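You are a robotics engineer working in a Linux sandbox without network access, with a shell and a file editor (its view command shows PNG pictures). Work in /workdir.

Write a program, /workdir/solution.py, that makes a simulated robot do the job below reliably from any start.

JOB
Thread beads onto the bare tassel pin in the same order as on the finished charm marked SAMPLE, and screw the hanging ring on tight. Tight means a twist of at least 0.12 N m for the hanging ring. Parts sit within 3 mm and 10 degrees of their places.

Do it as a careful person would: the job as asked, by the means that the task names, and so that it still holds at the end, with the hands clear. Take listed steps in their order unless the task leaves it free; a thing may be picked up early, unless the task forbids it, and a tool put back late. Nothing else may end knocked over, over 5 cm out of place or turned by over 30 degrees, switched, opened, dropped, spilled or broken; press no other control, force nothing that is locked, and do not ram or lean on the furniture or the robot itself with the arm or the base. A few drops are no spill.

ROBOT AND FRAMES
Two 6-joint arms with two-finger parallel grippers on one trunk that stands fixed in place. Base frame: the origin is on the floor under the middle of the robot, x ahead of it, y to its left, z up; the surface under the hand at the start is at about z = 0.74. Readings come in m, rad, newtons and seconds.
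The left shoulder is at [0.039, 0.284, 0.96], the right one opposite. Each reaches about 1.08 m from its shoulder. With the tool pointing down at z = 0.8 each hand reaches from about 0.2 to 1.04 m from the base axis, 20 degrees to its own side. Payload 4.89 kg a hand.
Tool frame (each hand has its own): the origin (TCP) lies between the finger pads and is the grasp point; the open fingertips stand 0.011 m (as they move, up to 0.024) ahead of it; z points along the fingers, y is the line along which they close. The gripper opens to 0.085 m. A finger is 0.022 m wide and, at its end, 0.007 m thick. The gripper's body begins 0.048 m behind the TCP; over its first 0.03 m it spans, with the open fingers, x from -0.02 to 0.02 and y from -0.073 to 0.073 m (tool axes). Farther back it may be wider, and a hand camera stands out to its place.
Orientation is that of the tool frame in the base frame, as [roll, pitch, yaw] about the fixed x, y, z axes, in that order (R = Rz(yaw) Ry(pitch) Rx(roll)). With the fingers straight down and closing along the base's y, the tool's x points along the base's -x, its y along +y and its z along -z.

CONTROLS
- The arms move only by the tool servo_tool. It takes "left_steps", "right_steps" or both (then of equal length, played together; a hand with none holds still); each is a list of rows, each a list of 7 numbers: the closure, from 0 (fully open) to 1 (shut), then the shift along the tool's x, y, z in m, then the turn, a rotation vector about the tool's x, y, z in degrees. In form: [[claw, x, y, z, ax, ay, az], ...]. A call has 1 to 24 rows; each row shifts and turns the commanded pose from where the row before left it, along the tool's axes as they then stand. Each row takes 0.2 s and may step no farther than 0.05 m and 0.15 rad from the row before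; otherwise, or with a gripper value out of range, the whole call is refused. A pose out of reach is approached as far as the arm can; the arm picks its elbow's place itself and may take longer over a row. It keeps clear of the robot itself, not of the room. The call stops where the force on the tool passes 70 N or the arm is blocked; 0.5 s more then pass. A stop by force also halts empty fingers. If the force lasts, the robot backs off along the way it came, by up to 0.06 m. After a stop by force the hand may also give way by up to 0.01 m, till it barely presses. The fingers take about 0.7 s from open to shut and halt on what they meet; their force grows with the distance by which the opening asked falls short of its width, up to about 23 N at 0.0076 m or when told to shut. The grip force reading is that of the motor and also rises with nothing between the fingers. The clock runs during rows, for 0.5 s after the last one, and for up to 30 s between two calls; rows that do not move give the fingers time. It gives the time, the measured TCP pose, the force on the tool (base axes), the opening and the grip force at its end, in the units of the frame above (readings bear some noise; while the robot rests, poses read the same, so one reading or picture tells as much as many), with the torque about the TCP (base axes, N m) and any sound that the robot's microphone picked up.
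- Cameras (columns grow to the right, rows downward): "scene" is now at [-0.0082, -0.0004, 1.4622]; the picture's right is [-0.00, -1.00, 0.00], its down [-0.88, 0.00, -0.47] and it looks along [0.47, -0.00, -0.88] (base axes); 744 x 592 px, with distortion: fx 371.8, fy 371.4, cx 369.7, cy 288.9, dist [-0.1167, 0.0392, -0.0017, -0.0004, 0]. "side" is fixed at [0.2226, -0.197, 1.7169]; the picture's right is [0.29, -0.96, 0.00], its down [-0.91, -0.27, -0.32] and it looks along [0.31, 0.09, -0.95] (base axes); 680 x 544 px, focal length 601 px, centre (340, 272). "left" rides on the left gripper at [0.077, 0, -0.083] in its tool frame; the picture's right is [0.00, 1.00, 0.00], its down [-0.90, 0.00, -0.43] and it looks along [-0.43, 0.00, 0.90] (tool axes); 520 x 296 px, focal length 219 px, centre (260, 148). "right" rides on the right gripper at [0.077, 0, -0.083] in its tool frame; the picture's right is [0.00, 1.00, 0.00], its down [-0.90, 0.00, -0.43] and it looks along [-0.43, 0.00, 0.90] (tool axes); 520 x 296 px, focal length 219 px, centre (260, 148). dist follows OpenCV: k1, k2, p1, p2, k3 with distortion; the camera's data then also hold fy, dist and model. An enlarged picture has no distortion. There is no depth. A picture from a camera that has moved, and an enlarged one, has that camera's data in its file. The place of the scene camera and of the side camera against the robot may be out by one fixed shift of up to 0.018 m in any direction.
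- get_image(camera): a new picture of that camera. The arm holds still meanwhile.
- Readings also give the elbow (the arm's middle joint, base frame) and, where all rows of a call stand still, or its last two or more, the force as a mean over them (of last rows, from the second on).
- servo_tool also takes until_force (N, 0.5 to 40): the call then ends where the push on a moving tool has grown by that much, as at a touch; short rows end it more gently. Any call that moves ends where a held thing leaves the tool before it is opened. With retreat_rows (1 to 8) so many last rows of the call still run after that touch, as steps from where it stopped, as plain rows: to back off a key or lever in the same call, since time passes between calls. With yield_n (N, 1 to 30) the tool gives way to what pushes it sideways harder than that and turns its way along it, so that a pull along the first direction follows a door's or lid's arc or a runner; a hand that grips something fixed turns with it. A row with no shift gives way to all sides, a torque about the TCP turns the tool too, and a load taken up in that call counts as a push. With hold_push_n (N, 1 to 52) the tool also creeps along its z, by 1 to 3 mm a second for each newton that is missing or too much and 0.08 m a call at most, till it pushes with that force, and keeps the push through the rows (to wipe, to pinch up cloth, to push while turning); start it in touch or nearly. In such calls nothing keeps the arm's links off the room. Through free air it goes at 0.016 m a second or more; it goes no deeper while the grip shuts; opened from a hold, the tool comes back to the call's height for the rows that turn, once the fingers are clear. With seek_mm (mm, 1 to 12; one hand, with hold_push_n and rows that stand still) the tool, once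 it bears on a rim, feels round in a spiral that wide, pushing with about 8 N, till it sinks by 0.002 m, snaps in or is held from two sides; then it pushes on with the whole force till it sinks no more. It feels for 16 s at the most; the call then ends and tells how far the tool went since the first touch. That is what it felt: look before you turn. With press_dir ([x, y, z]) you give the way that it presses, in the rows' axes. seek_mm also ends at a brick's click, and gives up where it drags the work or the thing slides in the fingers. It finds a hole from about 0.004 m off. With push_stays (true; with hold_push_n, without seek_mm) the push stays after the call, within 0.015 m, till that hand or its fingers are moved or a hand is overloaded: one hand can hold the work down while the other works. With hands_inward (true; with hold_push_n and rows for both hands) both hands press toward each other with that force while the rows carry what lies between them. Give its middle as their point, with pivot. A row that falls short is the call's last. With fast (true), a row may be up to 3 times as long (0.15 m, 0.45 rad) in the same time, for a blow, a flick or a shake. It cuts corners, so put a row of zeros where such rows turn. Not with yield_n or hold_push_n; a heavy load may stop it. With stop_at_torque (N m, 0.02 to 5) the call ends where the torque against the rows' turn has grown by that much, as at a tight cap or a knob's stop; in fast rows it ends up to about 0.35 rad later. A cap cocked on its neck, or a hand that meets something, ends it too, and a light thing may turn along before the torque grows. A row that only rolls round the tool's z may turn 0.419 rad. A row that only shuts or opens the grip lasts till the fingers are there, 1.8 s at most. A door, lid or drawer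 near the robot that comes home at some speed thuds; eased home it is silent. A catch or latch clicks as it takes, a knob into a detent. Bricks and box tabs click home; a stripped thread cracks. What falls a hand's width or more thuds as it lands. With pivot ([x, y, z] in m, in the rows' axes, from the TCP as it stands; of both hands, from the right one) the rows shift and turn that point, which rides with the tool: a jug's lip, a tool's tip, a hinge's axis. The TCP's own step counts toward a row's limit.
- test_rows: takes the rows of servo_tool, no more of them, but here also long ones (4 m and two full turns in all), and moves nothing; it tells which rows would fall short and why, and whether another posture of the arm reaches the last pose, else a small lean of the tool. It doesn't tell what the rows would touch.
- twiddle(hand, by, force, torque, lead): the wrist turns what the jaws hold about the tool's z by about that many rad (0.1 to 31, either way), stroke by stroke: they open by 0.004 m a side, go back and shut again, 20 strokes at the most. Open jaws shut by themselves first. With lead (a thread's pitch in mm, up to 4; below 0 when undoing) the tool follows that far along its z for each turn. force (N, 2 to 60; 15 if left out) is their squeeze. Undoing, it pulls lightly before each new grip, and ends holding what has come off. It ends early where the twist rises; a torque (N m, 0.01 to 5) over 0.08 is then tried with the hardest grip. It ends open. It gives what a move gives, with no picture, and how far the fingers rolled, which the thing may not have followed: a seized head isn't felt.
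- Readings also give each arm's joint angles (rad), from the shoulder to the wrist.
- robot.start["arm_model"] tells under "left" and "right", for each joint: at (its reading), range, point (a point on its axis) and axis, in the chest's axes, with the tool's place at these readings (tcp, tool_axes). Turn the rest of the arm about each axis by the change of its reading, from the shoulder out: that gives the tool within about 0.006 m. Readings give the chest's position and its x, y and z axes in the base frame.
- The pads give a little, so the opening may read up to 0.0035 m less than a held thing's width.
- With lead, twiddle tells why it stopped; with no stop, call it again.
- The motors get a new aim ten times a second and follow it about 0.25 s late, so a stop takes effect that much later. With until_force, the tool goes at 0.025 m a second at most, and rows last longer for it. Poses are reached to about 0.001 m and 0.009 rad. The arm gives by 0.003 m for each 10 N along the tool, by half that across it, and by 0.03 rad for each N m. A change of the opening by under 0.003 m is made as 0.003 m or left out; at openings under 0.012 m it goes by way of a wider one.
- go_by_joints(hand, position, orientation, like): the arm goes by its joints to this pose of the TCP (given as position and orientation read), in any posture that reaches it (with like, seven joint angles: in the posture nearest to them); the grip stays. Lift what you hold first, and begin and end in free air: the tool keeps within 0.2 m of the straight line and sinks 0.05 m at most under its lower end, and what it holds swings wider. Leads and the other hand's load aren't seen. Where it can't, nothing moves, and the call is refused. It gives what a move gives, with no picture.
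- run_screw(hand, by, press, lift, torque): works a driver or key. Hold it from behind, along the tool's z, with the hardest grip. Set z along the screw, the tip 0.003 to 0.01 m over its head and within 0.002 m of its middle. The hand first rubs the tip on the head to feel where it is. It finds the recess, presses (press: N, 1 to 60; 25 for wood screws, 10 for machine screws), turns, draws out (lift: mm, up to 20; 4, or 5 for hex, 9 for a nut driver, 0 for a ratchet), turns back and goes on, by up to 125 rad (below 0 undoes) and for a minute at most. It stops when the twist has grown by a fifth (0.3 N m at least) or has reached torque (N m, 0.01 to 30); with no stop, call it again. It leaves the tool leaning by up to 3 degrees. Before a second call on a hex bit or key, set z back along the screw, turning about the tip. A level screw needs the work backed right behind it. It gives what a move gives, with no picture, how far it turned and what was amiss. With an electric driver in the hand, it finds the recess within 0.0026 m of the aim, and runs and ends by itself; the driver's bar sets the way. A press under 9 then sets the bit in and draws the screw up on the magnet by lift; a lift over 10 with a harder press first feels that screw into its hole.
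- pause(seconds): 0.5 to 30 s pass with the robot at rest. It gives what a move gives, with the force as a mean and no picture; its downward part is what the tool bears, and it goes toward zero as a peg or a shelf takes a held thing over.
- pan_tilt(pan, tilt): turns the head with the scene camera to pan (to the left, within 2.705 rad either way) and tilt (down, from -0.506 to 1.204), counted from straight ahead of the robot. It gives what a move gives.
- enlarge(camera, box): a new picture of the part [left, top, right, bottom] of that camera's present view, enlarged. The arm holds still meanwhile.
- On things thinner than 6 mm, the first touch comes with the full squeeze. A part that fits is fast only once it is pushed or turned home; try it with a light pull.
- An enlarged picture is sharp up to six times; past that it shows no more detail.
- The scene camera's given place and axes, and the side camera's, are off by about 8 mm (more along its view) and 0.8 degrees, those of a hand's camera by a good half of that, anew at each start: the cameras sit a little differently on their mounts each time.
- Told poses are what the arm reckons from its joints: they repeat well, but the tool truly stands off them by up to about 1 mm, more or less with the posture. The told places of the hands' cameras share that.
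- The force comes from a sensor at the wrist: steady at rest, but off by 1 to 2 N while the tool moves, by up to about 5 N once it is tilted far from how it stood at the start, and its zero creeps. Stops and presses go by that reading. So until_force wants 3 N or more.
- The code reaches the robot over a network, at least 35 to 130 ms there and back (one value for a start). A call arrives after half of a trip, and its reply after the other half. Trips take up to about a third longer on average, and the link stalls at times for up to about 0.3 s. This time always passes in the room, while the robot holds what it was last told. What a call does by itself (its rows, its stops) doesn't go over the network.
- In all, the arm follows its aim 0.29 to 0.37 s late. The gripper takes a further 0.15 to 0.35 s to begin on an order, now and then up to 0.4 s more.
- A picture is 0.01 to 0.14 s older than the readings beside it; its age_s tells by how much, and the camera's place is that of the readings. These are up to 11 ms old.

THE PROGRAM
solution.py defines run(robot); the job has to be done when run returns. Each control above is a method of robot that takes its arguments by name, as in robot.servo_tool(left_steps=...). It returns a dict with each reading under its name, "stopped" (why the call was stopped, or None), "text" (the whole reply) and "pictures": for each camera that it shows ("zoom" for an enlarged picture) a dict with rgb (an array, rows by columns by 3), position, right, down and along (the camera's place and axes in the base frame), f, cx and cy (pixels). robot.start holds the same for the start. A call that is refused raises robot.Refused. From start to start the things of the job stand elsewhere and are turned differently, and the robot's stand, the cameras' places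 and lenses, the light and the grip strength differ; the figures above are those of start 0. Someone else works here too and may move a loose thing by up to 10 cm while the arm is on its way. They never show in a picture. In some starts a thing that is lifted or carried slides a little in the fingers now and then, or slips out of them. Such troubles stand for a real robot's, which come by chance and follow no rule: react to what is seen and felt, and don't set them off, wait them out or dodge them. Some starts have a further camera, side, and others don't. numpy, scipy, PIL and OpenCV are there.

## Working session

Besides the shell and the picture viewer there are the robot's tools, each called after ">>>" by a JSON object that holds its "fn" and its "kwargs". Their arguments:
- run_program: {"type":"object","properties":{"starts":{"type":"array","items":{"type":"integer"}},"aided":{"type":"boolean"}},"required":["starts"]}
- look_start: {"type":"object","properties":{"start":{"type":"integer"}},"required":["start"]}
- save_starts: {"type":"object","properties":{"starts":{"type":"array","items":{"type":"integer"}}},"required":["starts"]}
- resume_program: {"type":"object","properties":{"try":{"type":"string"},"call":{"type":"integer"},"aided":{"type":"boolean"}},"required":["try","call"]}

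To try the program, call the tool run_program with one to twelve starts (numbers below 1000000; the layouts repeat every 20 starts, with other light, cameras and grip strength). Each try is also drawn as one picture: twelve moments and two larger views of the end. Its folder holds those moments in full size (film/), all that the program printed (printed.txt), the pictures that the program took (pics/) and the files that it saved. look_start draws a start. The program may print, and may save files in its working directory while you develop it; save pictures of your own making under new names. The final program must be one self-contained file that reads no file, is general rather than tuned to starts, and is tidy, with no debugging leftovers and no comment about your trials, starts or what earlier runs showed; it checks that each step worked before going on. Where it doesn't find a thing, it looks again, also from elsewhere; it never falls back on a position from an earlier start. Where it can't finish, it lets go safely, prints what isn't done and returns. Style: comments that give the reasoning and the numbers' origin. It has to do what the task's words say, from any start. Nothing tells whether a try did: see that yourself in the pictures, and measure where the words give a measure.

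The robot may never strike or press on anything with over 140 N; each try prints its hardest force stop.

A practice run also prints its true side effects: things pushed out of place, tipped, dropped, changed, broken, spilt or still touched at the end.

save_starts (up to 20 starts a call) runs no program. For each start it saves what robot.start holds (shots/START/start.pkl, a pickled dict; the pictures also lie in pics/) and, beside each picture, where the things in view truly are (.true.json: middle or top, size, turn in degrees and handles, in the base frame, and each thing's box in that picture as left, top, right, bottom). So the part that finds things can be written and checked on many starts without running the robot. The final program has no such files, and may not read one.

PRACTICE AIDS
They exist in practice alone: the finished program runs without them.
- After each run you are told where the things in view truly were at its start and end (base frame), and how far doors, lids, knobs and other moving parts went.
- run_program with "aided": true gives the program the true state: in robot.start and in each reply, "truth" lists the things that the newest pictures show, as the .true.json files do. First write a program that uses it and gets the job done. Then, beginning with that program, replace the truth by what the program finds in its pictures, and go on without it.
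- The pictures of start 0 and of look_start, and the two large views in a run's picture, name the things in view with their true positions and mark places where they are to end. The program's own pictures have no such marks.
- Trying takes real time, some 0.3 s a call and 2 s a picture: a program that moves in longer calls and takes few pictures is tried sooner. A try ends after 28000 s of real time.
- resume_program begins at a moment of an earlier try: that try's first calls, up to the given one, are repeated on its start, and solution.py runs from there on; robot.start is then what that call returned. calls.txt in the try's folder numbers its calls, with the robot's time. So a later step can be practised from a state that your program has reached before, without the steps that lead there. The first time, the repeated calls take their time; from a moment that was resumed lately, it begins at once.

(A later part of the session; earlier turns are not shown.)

```bash
cd /workdir; ls; wc -l dev/parts/*; ls runs | tail -20
```

```text
dev
pics
runs
shots
solution.py
start0
   25 dev/parts/00_head.py
   91 dev/parts/10_geometry.py
  187 dev/parts/20_pictures.py
  115 dev/parts/25_parts.py
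  290 dev/parts/30_arm.py
   30 dev/parts/40_desk.py
  265 dev/parts/45_find.py
  227 dev/parts/50_scene.py
  141 dev/parts/60_grips.py
  472 dev/parts/70_job.py
 1843 total
029_start128
029_start130
029_start131
029_start132
029_start133
030_start104
031_start120
031_start122
031_start123
031_start124
031_start127
031_start131
031_start135
031_start138
032_start142
032_start145
032_start149
032_start153
032_start155
032_start156
```

```bash
cd /workdir; cat dev/parts/00_head* dev/parts/10_geometry* dev/parts/20_pictures*
```

```text
"""Thread the beads onto the tassel pin in the sample's order and screw the hanging ring on."""
import copy
from collections import Counter
from dataclasses import dataclass, replace
from functools import cached_property, partial
from itertools import islice

import cv2
import numpy as np
from scipy.spatial.transform import Rotation, Slerp

X, Y, Z = np.eye(3)
MM, DEG = 0.001, np.pi / 180

DESK = 0.74         # height of the desk, as stated
OPEN = 0.0852       # the gap that the fully open fingers read
MARGIN = 0.025      # room kept on free moves: model errors of 5 mm plus cut corners


class Trouble(Exception):
    """A step did not work."""


class Hopeless(Trouble):
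    """Trying again would not help."""


# ---------------------------------------------------------------- geometry

def turn(vector):
    """Rotation matrices for rotation vectors."""
    return Rotation.from_rotvec(vector).as_matrix()


def angle(R):
    """How far rotation matrices turn."""
    return np.arccos(np.clip((np.trace(R, axis1=-2, axis2=-1) - 1) / 2, -1, 1))


def length(v):
    return np.linalg.norm(v, axis=-1)


def unit(v):
    return v / np.maximum(length(v), 1e-12)[..., None]


def dot(a, b):
    return (a * b).sum(-1)


def heading(yaw):
    """Level unit vectors."""
    return np.stack([np.cos(yaw), np.sin(yaw), np.zeros_like(yaw)], -1)


def bearing(v):
    """The yaw of a vector."""
    return np.arctan2(v[..., 1], v[..., 0])


def swing(a, b):
    """The least rotation that takes the direction a to b."""
    return turn(unit(np.cross(a, b)) * np.arccos(np.clip(dot(a, b), -1, 1))[..., None])


def grid(*axes):
    """Every combination of the given values, one flat array for each axis."""
    return [values.ravel() for values in np.meshgrid(*axes, indexing="ij")]


def line(start, goal):
    """Poses along a straight move, close enough together to check for collisions."""
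    (p, R), (q, S) = start, goal
    spin = Rotation.from_matrix(R.T @ S).as_rotvec()
    share = np.linspace(0, 1, 2 + int(max(length(q - p) / 0.008, length(spin) / 0.04)))[:, None]
    return p + share * (q - p), R @ turn(share * spin)


def join(*parts):
    """Chain paths, outlines or sets of balls, which all are pairs of arrays."""
    return np.concatenate([a for a, _ in parts]), np.concatenate([b for _, b in parts])


class Block:
    """An obstacle: a box with rounded edges. Without width it is a rod or a ball."""

    def __init__(self, origin, axes, low, high, radius=0.0):
        low, high = np.asarray(low, float), np.asarray(high, float)
        self.centre, self.axes = origin + axes @ (low + high) / 2, axes
        self.half, self.radius = (high - low) / 2, radius

    @classmethod
    def rod(cls, a, b, radius):
        along = unit(b - a)
        return cls(a, swing(Z, along), (0, 0, 0), (0, 0, length(b - a)), radius)

    def distance(self, points):
        outside = np.maximum(np.abs((points - self.centre) @ self.axes) - self.half, 0)
        return np.sqrt(np.einsum("...i,...i", outside, outside)) - self.radius


def nearest(blocks, points):
    """The distance of each point from the nearest block."""
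    least = np.full(points.shape[:-1], np.inf)
    for block in blocks:
        least = np.minimum(least, block.distance(points))
    return least


def in_sight(blocks, eyes, points):
    """Whether no block stands between an eye and a point; either may be many."""
    reach = np.arange(0.012, 0.42, 0.008)[:, None]  # nothing on the desk is higher than 0.27 m
    span = (eyes - points)[..., None, :]
    probes = points[..., None, :] + unit(span) * np.minimum(reach, length(span)[..., None])
    return nearest(blocks, probes).min(-1) > 0.004


# ---------------------------------------------------------------- pictures

def pick(image, uv):
    """An image's values at any array of pixel places."""
    flat = np.asarray(uv, np.float32).reshape(-1, 2)
    sheet = np.resize(flat, (len(flat) // 1024 + 1, 1024, 2))  # remap wants a 2-D map
    values = cv2.remap(image, sheet, None, cv2.INTER_LINEAR, borderMode=cv2.BORDER_REPLICATE)
    return values.reshape(sheet.size // 2, -1)[:len(flat)].reshape(np.shape(uv)[:-1] + image.shape[2:])


def tint(rgb):
    """Colours as log ratios red/green and blue/green, which light and shade leave alone, and
    a log lightness that counts for less."""
    log = np.log(np.asarray(rgb, np.float32) + 4)
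    return np.stack([log[..., 0] - log[..., 1], log[..., 2] - log[..., 1], 0.4 * log.mean(-1)], -1)


class View:
    """A picture with the pinhole camera that took it: its eye, and axes right, down, along."""

    def __init__(self, picture, eye, axes):
        self.rgb, self.f = picture["rgb"], picture["f"]
        self.centre = np.array([picture["cx"], picture["cy"]]) - 0.5
        self.eye, self.axes = eye, axes

    def within(self, p, R):
        """The same view, told in the frame of a pose."""
        view = copy.copy(self)
        view.eye, view.axes = (self.eye - p) @ R, R.T @ self.axes
        return view

    def project(self, points):
        seen = (points - self.eye) @ self.axes
        return seen[..., :2] / np.maximum(seen[..., 2:], 1e-3) * self.f + self.centre

    def ray(self, uv):
        xy = (uv - self.centre) / self.f
        return np.concatenate([xy, np.ones_like(xy[..., :1])], -1) @ self.axes.T

    def at_height(self, uv, z):
        """Where pixels' rays meet a level plane."""
        ray = self.ray(uv)
        return self.eye + ray * (z - self.eye[2]) / ray[..., 2:]

    def inside(self, uv, border=2):
        return ((uv > border) & (uv < np.array(self.rgb.shape[1::-1]) - 1 - border)).all(-1)

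    @cached_property
    def edges(self):
        """The colour gradient's tensor (xx - yy, 2 xy, xx + yy), scaled so that 1 stands well
        above the picture's grain. The root evens out light and dark parts."""
        image = cv2.GaussianBlur(np.sqrt(self.rgb.astype(np.float32) + 8), (0, 0), 1.0)
        gx, gy = cv2.Sobel(image, cv2.CV_32F, 1, 0), cv2.Sobel(image, cv2.CV_32F, 0, 1)
        xx, xy, yy = dot(gx, gx), dot(gx, gy), dot(gy, gy)
        return np.dstack([xx - yy, 2 * xy, xx + yy]) / (6 * np.median(xx + yy) + 1e-6)

    def across(self, uv, normal):
        """The strength of edges that lie across a normal, and that of all edges there."""
        edge, (nu, nv) = pick(self.edges, uv), np.moveaxis(normal, -1, 0)
        return edge[..., 0] * (nu * nu - nv * nv) + edge[..., 1] * 2 * nu * nv, edge[..., 2]

    def agreement(self, uv, normal):
        """1 on a clear edge that runs as expected, 0 on none, -1 on one that crosses it."""
        strength, total = self.across(uv, normal)
        return strength / (total + 1)

    def draw(self, points, tangents):
        """The pixels of points on edges, and the edges' normals there."""
        uv = self.project(points)
        return uv, unit(self.project(points + 1e-4 * tangents) - uv)[..., ::-1] * (-1, 1)

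    def trace(self, outline, t, R):
        """The points of a body's outline that are in the picture, their pixels and normals.
        An outline gives points and tangents in the body's frame for an eye in that frame."""
        points, tangents = outline((self.eye - t) @ R)
        points = t + points @ R.T
        uv, normal = self.draw(points, tangents @ R.T)
        keep = self.inside(uv)
        return points[keep], uv[keep], normal[keep]


def matches(views, outline, t, R, shifts):
    """How well a body's outline agrees with the edges in the views, up to 1, for each shift."""
    scores = []
    for view in views:
        points, _, normal = view.trace(outline, t, R)
        scores.append(view.agreement(view.project(points + shifts[:, None]), normal))
    scores = np.concatenate(scores, 1)
    return scores.sum(1) / max(scores.shape[1], 20)


def match(views, outline, t, R):
    return matches(views, outline, t, R, np.zeros((1, 3)))[0]


def search(views, outline, t, R, shifts):
    """The place that matches best among many near t."""
    return t + shifts[matches(views, outline, t, R, shifts).argmax()]


def lattice(step, *spans):
    """Shifts on a grid, out to the given vectors and their opposites."""
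    counts = [np.linspace(-1, 1, 2 * int(np.ceil(length(span) / step)) + 1) for span in spans]
    return np.stack(grid(*counts), -1) @ np.array(spans)


def fit(views, outline, t0, R0, slack, reaches=(6, 4, 3, 2, 1.5, 1.5)):
    """Draw a body's outline onto the edges of the views, and give its pose and its match.

    Each outline point looks along its normal for an edge, within ever fewer pixels, and a
    robust least-squares step moves the body. slack says how far it may plausibly be off:
    three shifts and three turns, along and about the axes of the views' frame."""
    change, prior = np.zeros(6), 1 / np.square(slack)
    for reach in reaches:
        t, R = t0 + change[:3], turn(change[3:]) @ R0
        slopes, misses, weights = [], [], []
        for view in views:
            points, uv, normal = view.trace(outline, t, R)
            if len(uv) == 0:
                continue
            offset = np.arange(-reach - 0.5, reach + 0.51, 0.5)
            strength, _ = view.across(uv[:, None] + offset[:, None] * normal[:, None], normal[:, None])
            strength = np.log1p(np.maximum(strength, 0))
            left, middle, right = strength[:, :-2], strength[:, 1:-1], strength[:, 2:]
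            worth = (((middle >= left) & (middle > right)) * np.minimum(middle, 2.5)
                     * np.exp(-0.5 * (offset[1:-1] / reach) ** 2))
            best = np.arange(len(uv)), worth.argmax(1)
            bend = np.minimum(left[best] - 2 * middle[best] + right[best], -1e-6)
            misses.append(offset[1:-1][best[1]] + np.clip((left - right)[best] / bend / 4, -0.25, 0.25))
            weights.append(np.minimum(worth[best], 1))
            seen = (points - view.eye) @ view.axes
            slope = np.c_[normal, -dot(normal, seen[:, :2]) / seen[:, 2]] @ view.axes.T * view.f / seen[:, 2:]
            slopes.append(np.c_[slope, np.cross(points - t, slope)])
        if not slopes:
            break
        slope, miss, weight = map(np.concatenate, (slopes, misses, weights))
        step = np.zeros(6)
        for _ in range(4):
            # The 4 allows for neighbouring points erring together.
            heavy = slope.T * weight / (1 + (3 * (miss - slope @ step) / reach) ** 2) / 4
            step = np.linalg.solve(heavy @ slope + np.diag(prior), heavy @ miss - prior * change)
        change += step
    t, R = t0 + change[:3], turn(change[3:]) @ R0
    return t, R, match(views, outline, t, R)


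def segments(pairs, step):
    """Points and tangents along straight edges."""
    parts = []
    for a, b in np.asarray(pairs, float):
        count = max(2, int(length(b - a) / step))
        parts.append((a + np.outer((np.arange(count) + 0.5) / count, b - a), np.tile(unit(b - a), (count, 1))))
    return join(*parts)


def circle(radius, height, count):
    around = np.arange(count) * 2 * np.pi / count
    return radius * heading(around) + height * Z, heading(around + np.pi / 2)


def box_edges(low, high, eye):
    """The edges of a box that can be seen from an eye."""
    ends, pairs = np.array([low, high], float), []
    for k, a, b in zip(*grid(range(3), (0, 1), (0, 1))):
        i, j = (k + 1) % 3, (k + 2) % 3
        if (eye[i] - ends[a, i]) * (2 * a - 1) > 0 or (eye[j] - ends[b, j]) * (2 * b - 1) > 0:
            edge = ends.copy()
            edge[:, i], edge[:, j] = ends[a, i], ends[b, j]
            pairs.append(edge)
    return pairs


def silhouette(cloud, eye, count):
    """Points and tangents round a convex cloud as an eye sees it."""
    look = unit(cloud.mean(0) - eye)
    frame = swing(Z, look)
    seen = (cloud - eye) @ frame
    flat = seen[:, :2] / seen[:, 2:]
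    hull = cv2.convexHull((flat * 1e3).astype(np.float32), returnPoints=False).ravel()
    hull = np.r_[hull, hull[0]]
    way = np.r_[0, np.cumsum(length(np.diff(flat[hull], axis=0)))]
    marks = (np.arange(count) + 0.5) * way[-1] / count
    k = np.searchsorted(way, marks) - 1
    run = cloud[hull[k + 1]] - cloud[hull[k]]
    return cloud[hull[k]] + run * ((marks - way[k]) / np.diff(way)[k])[:, None], unit(run)
```

```bash
cd /workdir; cat dev/parts/25_parts* dev/parts/30_arm* dev/parts/40_desk*
```

```text
# ---------------------------------------------------------------- beads and ring

@dataclass(frozen=True)
class Kind:
    """A kind of bead: a barrel about z with two flat faces, its middle at the origin."""
    name: str
    width: float
    height: float
    face: float     # width of the flat faces
    colour: tuple   # its tint, with the lightness counted from that of the ground

    @property
    def round(self):
        return self is not RING and self.height > 0.7 * self.width

    @cached_property
    def cloud(self):
        """Points on the surface; its profile is a circular arc."""
        bulge, half = (self.width - self.face) / 2 + 1e-6, self.height / 2
        arc = (half ** 2 + bulge ** 2) / (2 * bulge)
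        return np.vstack([circle(self.width / 2 - arc + np.sqrt(arc ** 2 - z ** 2), z, 40)[0]
                          for z in np.linspace(-half, half, 9)])

    def unlike(self, tints):
        """How far tints lie from this kind's, in units of the spread between lamps and cameras.
        The strength of a colour and its lightness vary more than its hue."""
        hue = np.array([*self.colour[:2], 0])
        axes = np.array([unit(hue), np.cross(Z, unit(hue)), Z])
        return length((tints - self.colour) @ axes.T / (0.15 + 0.25 * length(hue), 0.14 + 0.04 * length(hue), 0.2))

    def rims(self, side):
        """The rim of the top (+1) or bottom (-1) face, and that of the hole in it."""
        return join(circle(self.face / 2, side * self.height / 2, 20), circle(MOUTH / 2, side * self.height / 2, 14))

    def outline(self, eye):
        """The silhouette, and the rims of a face that looks toward the eye."""
        shown = abs(eye[2]) - self.height / 2 > 0.2 * length(eye)
        return join(silhouette(self.cloud, eye, 48), *[self.rims(np.sign(eye[2]))] * bool(shown))


class Ring(Kind):
    """The hanging ring: a cap, which is its barrel, under a loop in the x-z plane."""
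    LOOP, WIRE, RISE = 8.6 * MM, 1.9 * MM, 17.7 * MM    # the loop's radii; its middle over the cap's
    SPAN = 2 * (LOOP + WIRE)

    @cached_property
    def wire(self):
        """Points along the middle of the wire, and its tangents."""
        points, tangents = (part[:, [0, 2, 1]] for part in circle(self.LOOP, 0, 32))
        return points + self.RISE * Z, tangents

    @cached_property
    def loop(self):
        """Points on the loop's outer side."""
        rims = [circle(self.LOOP + self.WIRE * np.cos(a), self.WIRE * np.sin(a), 48)[0] for a in np.linspace(-1.6, 1.6, 9)]
        return np.vstack(rims)[:, [0, 2, 1]] + self.RISE * Z

    def outline(self, eye):
        """The cap's silhouette and nearer rim and the loop's outer and inner edge, less what is hidden."""
        middle, tangents = self.wire
        edge = self.WIRE * unit(np.cross(tangents, eye - middle))
        inward = dot(edge, self.RISE * Z - middle) / (self.WIRE * self.LOOP)
        inner = np.abs(inward) > 0.25   # seen edge-on, the loop shows no opening
        points, tangents = join(silhouette(self.cloud, eye, 32), silhouette(self.loop, eye, 48),
                                circle(self.width / 2, np.sign(eye[2]) * self.height / 2, 20),
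                                ((middle + edge * np.sign(inward)[:, None])[inner], tangents[inner]))
        balls, radii = join((middle, np.full(len(middle), self.WIRE)), ([np.zeros(3)], [self.width / 2]))
        sight, toward = unit(eye - points)[:, None], balls - points[:, None]
        hidden = ((dot(toward, sight) > radii) & (length(np.cross(toward, sight)) < 0.85 * radii)).any(1)
        return points[~hidden], tangents[~hidden]


MOUTH = 6.6 * MM    # a bead's hole is 4 mm wide and opens out to this
# Sizes in mm and tints, as measured in close pictures.
KINDS = [Kind(name, width * MM, height * MM, face * MM, colour) for name, width, height, face, colour in [
    ("gold spacer", 19, 9, 16.7, (0.37, -0.93, -0.18)),
    ("red barrel", 21, 18, 16.2, (1.12, -0.33, -0.26)),
    ("long amber", 27, 30, 18.2, (0.64, -1.15, -0.1)),
    ("black disc", 23, 9, 20.3, (0.09, -0.1, -0.28)),
    ("rose quartz", 24, 20, 13.6, (0.37, -0.09, 0.07)),
    ("white disc", 23, 9, 20.3, (0.04, -0.1, 0.21)),
    ("green jade", 19, 14, 14.1, (-0.55, -0.38, -0.14)),
    ("blue barrel", 21, 18, 16.2, (-0.19, 0.52, -0.21)),
    ("purple amethyst", 24, 20, 13.6, (0.41, 0.53, -0.15))]]
RING = Ring("hanging ring", 15 * MM, 12 * MM, 15 * MM, (0.4, -0.98, -0.23))


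@dataclass(eq=False)
class Thing:
    """A bead or the ring, with its pose."""
    kind: Kind
    t: np.ndarray
    R: np.ndarray

    def balls(self):
        kind = self.kind
        if kind is RING:
            points, radii = np.outer((0, kind.RISE), Z), np.array([kind.width, kind.SPAN]) / 2
        else:
            points, radii = np.outer((-1, 1), Z) * max(kind.height - kind.face, 0) / 2, np.full(2, kind.width / 2)
        return self.t + points @ self.R.T, radii

    @property
    def middle(self):
        return self.balls()[0].mean(0)

    @property
    def fallen(self):
        """Whether this is the ring, and lies on its side."""
        return self.kind is RING and self.R[2, 2] < 0.9

    def blocks(self):
        return [Block.rod(point, point, radius) for point, radius in zip(*self.balls())]


# ---------------------------------------------------------------- the arms

# The hand camera as stated: its eye, and its axes right, down and along, in the tool frame.
CAMERA = np.array([0.077, 0, -0.083]), turn(-25.5 * DEG * Y) @ turn(90 * DEG * Z)
# The fingers fill the lower part of its picture, so it is aimed by a ray 13.5 degrees higher.
GAZE = turn(-12 * DEG * Y) @ Z


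def fingertip(gap):
    """How far the fingertips stand ahead of the TCP. The fingers swing on 57.5 mm links,
    which gives the stated 11 mm when open and 24 mm when shut."""
    return np.sqrt(0.0575 ** 2 - (gap / 2 - 0.0057) ** 2) - 0.033


def balls(rods):
    """Balls that fill rods, each given as (end, end, radius) in mm."""
    filled = []
    for a, b, radius in rods:
        count = 1 + int(np.ceil(length(np.subtract(b, a)) / max(1.2 * radius, 4)))
        filled.append((np.linspace(a, b, count) * MM, np.full(count, radius * MM)))
    return join(*filled)


def hand_shape(gap):
    """The gripper with its camera as balls in the tool frame. The sizes are the stated ones,
    filled out from pictures of one hand taken by the other."""
    inner, tip = gap / 2 / MM, fingertip(gap) / MM
    finger = [((-11, y, tip), (11, y, tip), 0) for y in (inner, inner + 7.5)]
    finger += [((x, inner + 4, tip - 4), (x, inner + 4, tip - 36), 4) for x in (-7, 7)]
    finger += [((0, inner + 8, tip - 15), (0, inner + 8, tip - 35), 7),
               ((0, inner + 22, tip - 46), (0, 58, -68), 13)]
    finger += [((x, inner + 14, tip - 50), (x, 22, -55), 7) for x in (-13, 13)]
    body = [((x, -32, -58), (x, 32, -58), 10) for x in (-10, 10)]
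    body += [((0, -24, -82), (0, 24, -82), 24), ((0, 0, -118), (0, 0, -160), 42),
             ((-43, 0, -102), (-43, 0, -102), 28),      # the box behind the palm
             ((82, 0, -100), (45, 0, -118), 22)]        # the camera and its bracket
    points, radii = balls(finger)
    body = [(a, b, radius + 4) for a, b, radius in body]    # the body is known less well
    return join((points, radii), (points * (1, -1, 1), radii), balls(body))


def leanings():
    """Orientations of a tool that points down or leans by up to 60 degrees, turned every way."""
    around = np.arange(0, 360, 30) * DEG
    tilt, yaw, spin = grid(np.arange(0, 61, 12) * DEG, around, around)
    R = turn(tilt[:, None] * heading(yaw)) @ turn((spin + tilt)[:, None] * Z) @ turn(np.pi * Y)
    return R[(tilt > 0) | (yaw == 0)]


class Arm:
    """One arm: its kinematics, its way through the room, and its moves.

    A posture is (swing, lift, elbow, pitch, bend, roll): the six joints, except that the
    pitch of the wrist is counted from the level and the bend from the arm's plane."""

    # Link lengths and offsets, from arm_model.
    UPPER, FORE, SIDE, WRIST, TOOL = 0.425, 0.392, 0.134, 0.100, 0.242
    # Joint ranges, narrowed to keep off the stretched and the folded elbow and the flat wrist.
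    LOW = np.array([-2.0, -1.2, 0.22, -1.2, -1.15, -3.0])
    HIGH = np.array([2.0, 1.9, 2.62, 1.65, 1.15, 3.0])

    def __init__(self, robot, name):
        self.robot, self.name = robot, name
        self.inward = 1 if name == "right" else -1
        self.shoulder = np.array([0.06, -0.42 * self.inward, 0.96])
        self.opening = OPEN     # what the fingers were last told
        self.held = None        # the thing between them, in the tool frame
        self.grip = None        # how that thing was taken
        self.mount = CAMERA     # the camera's eye and axes in the tool frame
        self.note(robot.start)

    def note(self, reply):
        self.p = np.array(reply[self.name + "_position"])
        self.R = Rotation.from_euler("xyz", reply[self.name + "_orientation"]).as_matrix()
        self.gap = reply[self.name + "_finger_gap"]
        self.force = np.array(reply[self.name + "_contact_force"])
        self.torque = np.array(reply[self.name + "_torque"])

    @property
    def pose(self):
        return self.p, self.R

    def posture(self, p, R):
        """Inverse kinematics, elbow up as at the start. NaN where the pose is out of reach."""
        x, z = R[..., 0], R[..., 2]
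        centre = p - self.TOOL * z - self.shoulder
        with np.errstate(invalid="ignore"):
            yaw = bearing(centre) - self.inward * np.arcsin(self.SIDE / length(centre[..., :2]))
            out, side = heading(yaw), heading(yaw + np.pi / 2)
            ahead = unit(np.cross(z, side))
            wrist = centre - self.WRIST * ahead
            far, high = dot(wrist, out), wrist[..., 2]
            elbow = np.arccos((far ** 2 + high ** 2 - self.UPPER ** 2 - self.FORE ** 2)
                              / (2 * self.UPPER * self.FORE))
            lift = np.arctan2(far, high) - np.arctan2(self.FORE * np.sin(elbow),
                                                      self.UPPER + self.FORE * np.cos(elbow))
            return np.stack([yaw, lift, elbow, np.arctan2(ahead[..., 2], dot(ahead, out)),
                             np.arcsin(dot(z, side)),
                             np.arctan2(dot(np.cross(x, ahead), z), -dot(x, ahead))], -1)

    def skeleton(self, q):
        """Forward kinematics: the TCP's pose, and the links as rods (end, end, radius)."""
        out, side = heading(q[..., 0]), heading(q[..., 0] + np.pi / 2)
        lift, elbow, pitch, bend, roll = (q[..., i, None] for i in range(1, 6))
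        joint = self.shoulder + self.UPPER * (np.sin(lift) * out + np.cos(lift) * Z)
        wrist = joint + self.FORE * (np.sin(lift + elbow) * out + np.cos(lift + elbow) * Z)
        ahead = np.cos(pitch) * out + np.sin(pitch) * Z
        z = np.cos(bend) * np.cross(side, ahead) + np.sin(bend) * side
        x = np.sin(roll) * np.cross(ahead, z) - np.cos(roll) * ahead
        offset = self.inward * self.SIDE * side
        centre = wrist + offset + self.WRIST * ahead
        links = [(self.shoulder + offset, joint + offset, 0.065), (joint + offset, joint, 0.065),
                 (joint, wrist, 0.043), (wrist - 0.15 * offset, wrist + offset, 0.043),
                 (wrist + offset, centre, 0.043), (centre - 0.02 * z, centre + 0.07 * z, 0.045)]
        return centre + self.TOOL * z, np.stack([x, np.cross(z, x), z], -1), links

    def blocks(self, q=None):
        """This arm as an obstacle to the other: in a posture, or else as it stands."""
        p, R, links = self.skeleton(self.posture(*self.pose) if q is None else q)
        return [Block.rod(*link) for link in links] + [
            Block(p, R, (-0.06, -0.075, -0.17), (0.095, 0.075, 0.025))]

    def room(self, blocks, p, R, gap=None, load=None, spare=0.04):
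        """For each pose, the least distance of the arm, the hand and a load from the blocks. It is
        -1 where the arm folds too near to itself, or has less than spare rad left in a joint."""
        q = self.posture(p, R)
        able = ((q > self.LOW + spare) & (q < self.HIGH - spare)).all(-1)
        room = np.full(able.shape, -1.0)
        if not able.any():
            return room
        p, R, links = self.skeleton(q[able])
        points, radii = hand_shape(self.gap if gap is None else gap)
        if load:
            points, radii = join((points, radii), load.balls())
        hand = p[:, None] + points @ R.swapaxes(1, 2)
        share = np.linspace(0, 1, 13)[:, None]
        limbs = np.concatenate([a[:, None] + share * (b - a)[:, None] for a, b, _ in links], 1)
        thick = np.repeat([radius for _, _, radius in links], len(share))
        least = (nearest(blocks, np.concatenate([hand, limbs], 1)) - np.r_[radii, thick]).min(1)
        # The controller stops the hand about 5 cm short of the arm's own long links.
        bulk, own = radii > 0.015, slice(0, 3 * len(share))
        fold = length(hand[:, bulk, None] - limbs[:, None, own]) - radii[bulk, None] - thick[own]
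        room[able] = np.where(fold.min((1, 2)) > 0.034 + spare / 10, least, -1)
        return room

    def travel(self, p, R):
        """How far the joints have to turn from here to each pose; the small ones count less."""
        change = self.posture(p, R) - self.posture(*self.pose)
        return length(change * (1, 1, 1, 0.5, 0.5, 0.3))

    def raised(self, p, R, height):
        """The pose lifted to a height, and drawn toward the shoulder if reach demands it."""
        inward = unit((self.shoulder - p) * (1, 1, 0))
        for pull in np.arange(0, 0.3, 0.02):
            top = np.array([p[0], p[1], max(p[2], height)]) + pull * inward
            if self.posture(top, R)[2] > self.LOW[2] + 0.02:
                break
        return top, R

    def paths(self, goal):
        """Ways to a pose: up, across by the joints and down, first ever higher, then with the
        three big joints bowed out to either side."""
        bows = np.stack(grid(*[(0, -0.4, 0.4)] * 3, *[[0]] * 3), -1)
        for bow in bows[np.argsort(length(bows), kind="stable")]:
            for height in (0, DESK + 0.35) if bow.any() else (0, *DESK + np.arange(0.1, 0.66, 0.05)):
                up, down = self.raised(*self.pose, height), self.raised(*goal, height)
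                a, b = self.posture(*up), self.posture(*down)
                if not np.isnan(a + b).any():
                    share = np.linspace(0, 1, 2 + int((length(b - a) + 2 * length(bow)) / 0.015))[:, None]
                    across = self.skeleton(a + share * (b - a) + np.sin(np.pi * share) * bow)[:2]
                    yield join(line(self.pose, up), across, line(down, goal))

    def route(self, blocks, goal):
        """The first path to a pose that keeps MARGIN off everything, except close to ends that are
        themselves tighter. Failing that, the roomiest serves if it keeps 1 cm; else there is None."""
        room = partial(self.room, blocks, load=self.held, spare=0)
        ends = np.clip(room(*map(np.array, zip(self.pose, goal))), -0.02, MARGIN)
        best, least = None, np.inf
        for p, R in self.paths(goal) if ends[1] > 0 else ():
            free, need = room(p, R), (ends - 2 * MM + 0.15 * length((p[:, None] - p[[0, -1]])[..., :2])).min(1)
            lack = (np.minimum(need, MARGIN) - free).max()
            if lack < 0:
                return p, R
            if lack < least and free.min() > min(need.min(), 0.01):
                best, least = (p, R), lack
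        return best

    @staticmethod
    def waypoints(path, step, spin):
        """A path thinned to evenly spaced poses at most about step and spin apart."""
        p, R = path
        effort = np.maximum(length(np.diff(p, axis=0)) / step, angle(R[:-1].swapaxes(1, 2) @ R[1:]) / spin)
        total = np.r_[0, np.cumsum(effort + 1e-9)]
        marks = np.linspace(0, total[-1], 1 + int(np.ceil(total[-1])))[1:]
        places = np.stack([np.interp(marks, total, axis) for axis in p.T], 1)
        return list(zip(places, Slerp(total, Rotation.from_matrix(R))(marks).as_matrix()))

    def rows(self, poses):
        """The rows that lead from the present pose through these."""
        rows = []
        for (p, R), (q, S) in zip([self.pose] + poses, poses):
            spin = Rotation.from_matrix(R.T @ S).as_rotvec(degrees=True)
            rows.append(np.r_[1 - self.opening / OPEN, (q - p) @ R, spin].tolist())
        return rows

    def able(self, path):
        """The robot's own word on whether the arm can follow a path."""
        p, R = path
        keep = np.linspace(0, len(p) - 1, 21).round().astype(int)[1:]
        reply = self.robot.test_rows(**{self.name + "_steps": self.rows(list(zip(p[keep], R[keep])))})
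        return self.name + " hand would fall short" not in reply

    def play(self, rows, **options):
        """Run rows. Tells whether a touch or a twist that was asked for ended them."""
        reply = self.robot.servo_tool(**{self.name + "_steps": rows}, **options)
        self.note(reply)
        why = reply["stopped"] or ""
        if why and "asked" not in why:
            raise Trouble(f"the {self.name} arm was stopped: {why}")
        return bool(why)

    def follow(self, path, step=0.04, spin=0.13, **options):
        """Go along a path, step and spin a row. Tells whether a touch ended the move."""
        poses = self.waypoints(path, step, spin)
        for first in range(0, len(poses), 24):
            part = poses[first:first + 24]
            if self.play(self.rows(part), **options):
                return True
            if length(self.p - part[-1][0]) > 0.006:
                raise Trouble(f"the {self.name} arm fell short")
        return False

    def straight(self, p, R=None, **options):
        return self.follow(line(self.pose, (p, self.R if R is None else R)), **options)

    def fingers(self, opening):
        """Open or shut, and wait until the fingers are there."""
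        if abs(self.gap - opening) > 1.5 * MM:
            self.opening = opening
            self.play(self.rows([self.pose]))

    def view(self, point, zoom):
        """A new picture, enlarged round a point."""
        eye, axes = self.p + self.R @ self.mount[0], self.R @ self.mount[1]
        told = self.robot.start["pictures"][self.name]
        whole = np.array(told["rgb"].shape[1::-1])
        size = np.floor(whole / zoom)
        corner = np.clip(View(told, eye, axes).project(point) - size / 2, 0, whole - size).round()
        reply = self.robot.enlarge(camera=self.name, box=np.r_[corner, corner + size].astype(int).tolist())
        return View(reply["pictures"]["zoom"], eye, axes)

    def close_up(self, point):
        """A picture that spans about 7 cm from top to bottom at a point."""
        return self.view(point, np.clip(length(self.p + self.R @ self.mount[0] - point) / 0.05, 1, 6))

    def sees(self, points):
        """Whether points in the tool frame are in the camera's field, clear of the hand and its load."""
        inner, tip = self.gap / 2, fingertip(self.gap)
        parts = [((-0.02, -0.075, -0.1), (0.02, 0.075, -0.02))]
        parts += [((-0.011, y, -0.02), (0.011, y + 0.015, tip)) for y in (inner, -inner - 0.015)]
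        blocks = [Block(np.zeros(3), np.eye(3), *part) for part in parts] + (self.held.blocks() if self.held else [])
        view = View(self.robot.start["pictures"][self.name], *self.mount)
        return view.inside(view.project(points), 10) & in_sight(blocks, view.eye, points)

    def calibrate(self):
        """Find how the camera truly sits, from where it sees the open finger pads. The stated
        mount is off by several mm, more than a bead's hole allows. Tells whether that worked."""
        def views(zoom, *aims):
            return [self.view(self.p + self.R @ aim, zoom).within(self.p, self.R) for aim in aims]

        self.mount, t, R = CAMERA, np.zeros(3), np.eye(3)
        pads = [(0.011, side * OPEN / 2, 0) for side in (-1, 1)]
        for seen, step, spans in ((views(1, np.zeros(3)), 1.5, (12, 12, 21)), (views(2.5, *pads), 0.4, (2, 2, 4))):
            t = search(seen, pad_outline, t, R, lattice(step * MM, *(CAMERA[1] * spans * MM).T))
            t, R, score = fit(seen, pad_outline, t, R, [0.01] * 6, (3, 2, 2, 1.5))
        if score > 0.65:    # a right fit matches 0.85 or better
            self.mount = R.T @ (CAMERA[0] - t), R.T @ CAMERA[1]
        return score > 0.65

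    def vantages(self, blocks, target, distance, toward):
        """Poses that aim the camera at a point from a distance. The cost grows with the way there
        and with the angle to the direction toward. Gives (cost, arm, pose, eye) for each."""
        R = leanings() @ swing(GAZE, Z)
        eye = target - distance * R @ GAZE
        p = eye - R @ self.mount[0]
        good = self.room(blocks, p, R, load=self.held) > MARGIN
        cost = 3 * length(R @ GAZE + unit(toward)) + self.travel(p, R)
        return [(cost[i], self, (p[i], R[i]), eye[i]) for i in np.flatnonzero(good)]


# ---------------------------------------------------------------- the workplace

# A stand's boxes in mm, from its middle on the desk with x toward the back wall: base, top
# plate and the tassel's red head. These are fitted to close pictures.
STAND = np.array([[(-31.5, -44.5, 0), (31.5, 44.5, 12)], [(-19, -40, 88), (19, 40, 105)],
                  [(-11, -11, 105), (11, 11, 111.5)]]) * MM
TABS = np.array([(-12, -67, 0), (12, 67, 1.5)]) * MM    # the brass strip that screws it down
SCREWS = np.array([(-4, -61, 0), (4, 61, 4)]) * MM      # the heads of its screws
POSTS = np.array([(-10, -36, 0), (10, 36, 88)]) * MM    # two posts with the tassel between
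LABEL = np.array([(-56, -42, 0), (-31, 42, 28)]) * MM   # the card SAMPLE
BOARD = np.array([(-95, -95, 0), (95, 95, 6)]) * MM     # the grey bead board
FOOT, TIP = 0.1115, 0.237                               # where the bare pin begins and ends

# The room round the pin's stand, in m and in its frame, measured in the scene pictures:
# back wall, right wall, window sill, window frame, the stationery, and the poster.
ROOM = np.array([[(0.26, -2, 0.045), (1, 2, 2)], [(-2, -1, 0.045), (1, -0.52, 2)],
                 [(0.205, 0.05, 0.14), (1, 2, 0.2)], [(0.225, 0.07, 0.2), (1, 2, 2)],
                 [(-0.24, 0.335, 0), (1, 2, 0.05)], [(0.1, 0.48, 0), (1, 2, 0.32)]])
FREE = np.array([(-0.24, -0.52), (0.26, 0.335)])        # the desk's free top, where things lie

DESK_TOP = Block(DESK * Z, np.eye(3), (-3, -3, -1), (3, 3, 0))
# The robot's own platform and the pole of its head.
TRUNK = [Block(np.zeros(3), np.eye(3), (-0.14, -0.57, 0), (0.17, 0.57, 0.80), 0.01),
         Block.rod(np.array([-0.04, 0, 0.8]), np.array([-0.04, 0, 1.5]), 0.09)]


def stand_blocks(t, R):
    return [Block(t, R, low, high, 1 * MM) for low, high in (*STAND, POSTS)]
```

```bash
cd /workdir; cat dev/parts/45_find* 
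```

```text
# ---------------------------------------------------------------- finding things in pictures

# How far a fit may move what stands flat on the desk: shifts in m, turns in rad.
LEVEL = (0.01, 0.01, 1e-5, 1e-5, 1e-5, 0.1)
# Log ratios red/green and blue/green, as measured in pictures.
TASSEL, GREY = (0.8, -0.15), (0.0, 0.0)


def hunt(views, probes, places, yaws, count):
    """The count most likely poses of a fixture, by colour alone. Each probe is a shade, a
    point of the fixture, and +1 if the shade belongs there or -1 if it doesn't."""
    turns = turn(yaws[:, None] * Z)
    score = np.zeros((len(yaws), len(places)))
    for view in views:
        colour = tint(cv2.blur(view.rgb, (3, 3)))[..., :2]
        likeness = {shade: cv2.blur(np.exp(-np.square(length(colour - np.float32(shade)) / 0.25)), (5, 5))
                    for shade, _, _ in probes}
        shown = view.inside(view.project(places), -40)
        for shade, point, sign in probes if shown.any() else ():
            uv = view.project(places[shown] + (turns @ point)[:, None])
            score[:, shown] += sign * pick(likeness[shade], uv) * view.inside(uv)
    poses = []
    for _ in range(count):
        yaw, place = np.unravel_index(score.argmax(), score.shape)
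        poses.append((places[place], turns[yaw]))
        score[:, length(places - places[place]) < 0.03] = -np.inf
    return poses


def settle(view, outline, t, R, within, yaw=9):
    """Fit what stands flat on the desk, from a guess so many m and degrees off."""
    shifts = lattice(2.5 * length(t - view.eye) / view.f, within * X, within * Y)
    turns = turn(np.outer(np.arange(-yaw, yaw + 1, 3) * DEG, Z)) @ R
    guesses = [(search([view], outline, t, S, shifts), S) for S in turns]
    t, R = max(guesses, key=lambda pose: match([view], outline, *pose))
    return fit([view], outline, t, R, LEVEL, (3, 2, 2, 1.5))


def pad_outline(_eye):
    """The open finger pads in the tool frame: the light strip along the side that faces the
    camera, and the rim of the gripping face. Sizes in mm, fitted to close pictures."""
    edges = [[(x, y, -7), (x, y, -36)] for x, y in ((11, 0.3), (11, 1.9), (11, 7), (-11, 0.3))]
    edges += [[(11, 2.7, z), (11, 6.2, z)] for z in (-2.6, -37)] * 4    # short, so they count more
    edges += [[(-6, 0.3, 0.7), (6, 0.3, 0.7)], [(-9, 0.3, -37), (9, 0.3, -37)]]
    edges = np.array(edges) * MM + (0, OPEN / 2, fingertip(OPEN))
    return segments(np.r_[edges, edges * (1, -1, 1)], 1 * MM)


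def stand_outline(eye):
    """The edges of a stand and its two tabs that its own boxes don't hide."""
    edges = [edge for low, high in STAND for edge in box_edges(low, high, eye)]
    (_, _, _), (x, y, z) = TABS
    for side in (-1, 1):
        corners = np.array([(x, STAND[0, 1, 1], z), (x, y, z), (-x, y, z), (-x, STAND[0, 1, 1], z)]) * (1, side, 1)
        edges += list(zip(corners, corners[1:]))
    points, tangents = segments(edges, 4 * MM)
    probes = points[:, None] + unit(eye - points)[:, None] * np.arange(0.003, 0.16, 0.006)[:, None]
    hidden = nearest([Block(np.zeros(3), np.eye(3), low, high) for low, high in STAND], probes).min(1) == 0
    return points[~hidden], tangents[~hidden]


def board_outline(_eye):
    corners = BOARD[1] * [(1, 1, 1), (1, -1, 1), (-1, -1, 1), (-1, 1, 1), (1, 1, 1)]
    return segments(list(zip(corners, corners[1:])), 8 * MM)


# A stand shows the red tassel along its middle, and no red round that.
STAND_PROBES = [(TASSEL, height * Z + shift, -0.25 if shift.any() else 1)
                for height in (0.03, 0.045, 0.06, 0.075, FOOT) for shift in 0.022 * np.array([0 * X, X, -X, Y, -Y])]
# The board is grey just inside each edge and not outside.
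BOARD_PROBES = [(GREY, turn(side * DEG * Z) @ (BOARD[1, 0] - 0.008 * sign, along, 0), sign)
                for side in range(0, 360, 90) for along in (-0.07, 0.07) for sign in (-1, 1)]


def spots(view):
    """Places on the desk where something bead-sized differs from its surroundings, the clearest
    first. Asking that it differ in ten of twelve directions rules out the wood's grain and the
    board's edges and corners. The faintest bead, the black disc in glare, differs by 0.09."""
    cell = 2 * MM
    x, y = np.meshgrid(np.arange(0.1, 1.25, cell), np.arange(-0.9, 0.9, cell))
    places = np.dstack([x, y, np.full_like(x, DESK + 0.01)])
    shown = view.inside(view.project(places), 0)
    left, top, wide, high = cv2.boundingRect(shown.astype(np.uint8))
    if min(wide, high) < 10:
        return []
    places, shown = (array[top:top + high, left:left + wide] for array in (places, shown))
    colour = cv2.medianBlur(pick(tint(cv2.blur(view.rgb, (2, 2))), view.project(places)), 5)
    cells = np.dstack(np.meshgrid(range(wide), range(high)))
    around = 0.023 / cell * heading(np.arange(12) * 30 * DEG)[:, :2]
    contrast = np.sort([length(colour - pick(colour, cells + step)) for step in around], 0)[2]
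    contrast = cv2.GaussianBlur(cv2.erode(contrast * shown, np.ones((3, 3))), (0, 0), 2)
    peak = (contrast > 0.07) & (contrast == cv2.dilate(contrast, np.ones((13, 13))))
    return places[peak][np.argsort(-contrast[peak])]


def ground_light(view):
    return np.median(tint(view.rgb[::4, ::4])[..., 2])


def thing_tint(view, thing):
    """The tint of a thing's darker parts, away from its hole, since glare can bleach a whole flat face."""
    rim = silhouette(thing.kind.cloud, (view.eye - thing.t) @ thing.R, 32)[0] @ thing.R.T
    points = thing.t + np.multiply.outer(np.arange(0.5, 0.97, 0.02), rim).reshape(-1, 3)
    pixels = tint(pick(view.rgb, view.project(points)))
    darker = pixels[np.argsort(pixels[:, 2])[len(pixels) // 20:len(pixels) * 6 // 20]]
    return np.median(darker, 0) - ground_light(view) * Z


def evidence(view, outline, t, R):
    """Clear edges count for a pose and missing ones against it. A mean would favour poses
    that show little but their silhouette."""
    return (view.agreement(*view.trace(outline, t, R)[1:]) - 0.3).sum()


def resting_turns(kind):
    """The orientations in which a thing may rest, in groups. A bead stands, lies, or leans on the
    board's edge. The ring stands, or lies on its cap's rim and its loop, rolled less or more."""
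    def turned(tilt, rolls, step, end):
        yaw, roll = grid(np.arange(0, end, step) * DEG, np.multiply(rolls, DEG))
        return turn(yaw[:, None] * Z) @ turn(tilt * DEG * Y) @ turn(roll[:, None] * Z)

    if kind is RING:
        return turned(0, [0], 15, 180), turned(104, (78, 102), 6, 360), turned(98, (60, 120), 6, 360)
    return turned(0, [0], 1, 1), turned(90, [0], 15, 180), turned(20, [0], 45, 360)


def faced(view, kind, t):
    """The orientation that lays a bead's face on the clearest edges. A round bead may rest any
    way up, and its silhouette tells little of that."""
    tilt, yaw = grid(np.arange(0, 70, 3) * DEG, np.arange(0, 360, 3) * DEG)
    R = swing(Z, unit(view.eye - t)) @ turn(tilt[:, None] * heading(yaw))
    points, tangents = (part @ R.swapaxes(1, 2) for part in kind.rims(1))
    return R[view.agreement(*view.draw(t + points, tangents)).sum(1).argmax()]


def locate(view, kind, place, floor):
    """The best pose for a thing of this kind that covers a place, and its match."""
    def worth(pose):
        return evidence(view, kind.outline, *pose[:2]) + 3 * (pose[1][2, 2] > 0.9999)   # most stand upright

    def resting(R, sight):
        """The place of a thing at rest that is seen in line with a point."""
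        leaning = 0.9 < abs(R[2, 2]) < 0.99 and not kind.round
        height = (DESK if leaning else floor) - (kind.cloud @ R.T)[:, 2].min()
        middle = Thing(kind, np.zeros(3), R).middle
        return view.at_height(view.project(sight), height + middle[2]) - middle

    def guess(R):
        along, step = heading(bearing(R[:, 2])), 3 * length(place - view.eye) / view.f
        far = kind.width / 2 + 4 * MM * (kind is RING)
        shifts = lattice(step, far * along, kind.width / 2 * np.cross(Z, along))
        return search([view], kind.outline, resting(R, place), R, shifts), R

    def refined(t, R):
        tilt = 1e-3 if R[2, 2] > 0.9999 else 0.1
        return fit([view], kind.outline, t, R, (0.003, 0.003, 0.0005, tilt, tilt, 0.2), (5, 3, 2, 1.5, 1.5))

    fits = [refined(*pose) for turns in resting_turns(kind) for pose in sorted(map(guess, turns), key=worth)[-2:]]
    if kind.round:
        t = max(fits, key=worth)[0]
        R = faced(view, kind, t)
        fits.append(refined(resting(R, t), R))
    t, R, score = max(fits, key=worth)
    return Thing(kind, t, R), score


def identify(view, place, floor, kinds=(*KINDS, RING)):
    """The thing near a place in a close picture, by shape and colour together, or None.
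    A fit to the wood's grain finds edges along a third of its outline at most."""
    patch = tint(pick(view.rgb, view.project(place + lattice(2 * MM, 0.01 * X, 0.01 * Y))))
    best, most = None, 0.38
    for kind in kinds:
        patch[:, 2] = kind.colour[2]
        if np.percentile(kind.unlike(patch), 10) < 1.5:     # enough of its hue to be worth a fit
            thing, score = locate(view, kind, place, floor)
            miss = kind.unlike(thing_tint(view, thing))
            if miss < 2.7 and score - 0.17 * miss > most:
                best, most = thing, score - 0.17 * miss
    return best


def find_held(view, held, gap, way):
    """Where a thing sits between the pads, and its match; all in the tool frame. The pads centre
    it, but it may have turned about the line of closing or its own axis, and slid along them. One
    picture tells too little of the distance, so it has to be told which way it can have slid."""
    def outline(eye):
        points, tangents = held.kind.outline(eye)
        keep = np.abs(points @ held.R[1]) < gap / 2 - 0.8 * MM     # the pads hide its sides
        return points[keep], tangents[keep]

    def worth(guess):
        """Most of the time nothing has moved."""
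        return (evidence(view, outline, *guess[:2]) - 0.3 * length(guess[0] - t) / MM
                - 0.1 * angle(R.T @ guess[1]) / DEG)

    way = unit(way * (1, 0, 1))
    frame = np.stack([np.cross(Y, way), Y, way], 1)
    view, t, R = view.within(np.zeros(3), frame), held.t * (1, 0, 1) @ frame, frame.T @ held.R
    shifts = lattice(0.4 * MM, 0.4 * MM * Y, 10 * MM * Z)
    pitch, roll = grid(range(-48, 49, 4), range(-90, 90, 15) if held.kind is RING else [0])
    guesses = [(search([view], outline, t, S, shifts), S)
               for S in turn(np.outer(pitch, DEG * Y)) @ R @ turn(np.outer(roll, DEG * Z))]
    fits = [fit([view], outline, *guess, (1e-5, 0.0005, 0.002, 0.05, 0.05, 0.05), (3, 2, 1.5, 1.5))
            for guess in sorted(guesses, key=worth)[-3:] + [(t, R)]]
    t, R, score = max(fits, key=worth)
    return Thing(held.kind, frame @ t, frame @ R), score


def rod_outline(low, high, eye):
    """Both sides of the 3 mm pin, between two heights counted from its tip."""
    side = 1.5 * MM * unit(np.cross(Z, eye))
    return segments([(sign * side + low * Z, sign * side + high * Z) for sign in (-1, 1)], 0.6 * MM)


def pin_outline(bare, eye):
    """The top of the pin: so much bare rod, which ends in a cone 3 mm long."""
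    cone = np.vstack([circle(0.6 * MM, 0, 16)[0], circle(1.5 * MM, -3 * MM, 16)[0]])
    points, tangents = silhouette(cone, eye, 24)
    keep = points[:, :2] @ unit(eye[:2]) < 0.3 * MM     # the near side lies against the rod
    return join((points[keep], tangents[keep]), rod_outline(-min(bare, 0.012), -3 * MM, eye))


def find_tip(view, guess, bare, within):
    """The pin's tip near a guess, and its match. Its height is known, its lean is not. Brass on
    wood makes a faint cone, so it also counts that the rod's sides go no farther."""
    outline, upright = partial(pin_outline, bare), np.eye(3)
    shifts = lattice(1.5 * length(guess - view.eye) / view.f, within * X, within * Y)
    beyond = matches([view], partial(rod_outline, 0, 0.007), guess, upright, shifts)
    worth = matches([view], outline, guess, upright, shifts) - 0.7 * np.maximum(beyond, 0)
    t = guess + shifts[np.argmax(worth - 0.25 * (length(shifts) / within) ** 2)]
    t, _, score = fit([view], outline, t, upright, (0.0005, 0.0005, 1e-5, 0.02, 0.02, 1e-5), (2, 1.5, 1.5))
    return t, score


def flank_outline(kind, eye):
    """The lower part of a bead's silhouette, which the bead above it leaves free."""
    points, tangents = silhouette(kind.cloud, eye, 64)
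    keep = points[:, 2] < 0.3 * kind.height
    return points[keep], tangents[keep]


def read_stack(view, foot):
    """The beads on a pin from the bottom up, in a picture from the side. Each is the kind whose
    flanks and colour fit best on top of those before it. The ring or the bare pin ends it."""
    stack, light = [], ground_light(view)
    facing = bearing(view.eye - foot)
    shifts = lattice(0.4 * MM, 2 * MM * heading(facing + np.pi / 2), 2 * MM * Z)
    front = heading(facing + np.arange(-50, 51, 10) * DEG)
    while foot[2] < DESK + TIP - 0.012:    # the last 8 mm are for the ring
        options = []
        for kind in KINDS:
            outline = partial(flank_outline, kind)
            t = search([view], outline, foot + kind.height / 2 * Z, np.eye(3), shifts)
            skin = t + 0.48 * kind.width * front + np.outer((-0.2, 0, 0.2), kind.height * Z)[:, None]
            colour = np.median(tint(pick(view.rgb, view.project(skin))), (0, 1)) - light * Z
            options.append((match([view], outline, t, np.eye(3)) - 0.2 * kind.unlike(colour), kind, t))
        worth, kind, t = max(options, key=lambda option: option[0])
        if worth < max(0.2, matches([view], partial(rod_outline, 0.002, 0.009), foot, np.eye(3), shifts).max()):
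            break
        stack.append(kind)
        # The height is reckoned from the beads' sizes, so that errors don't add up.
        foot = np.r_[t[:2], foot[2] + kind.height]
    return stack
```

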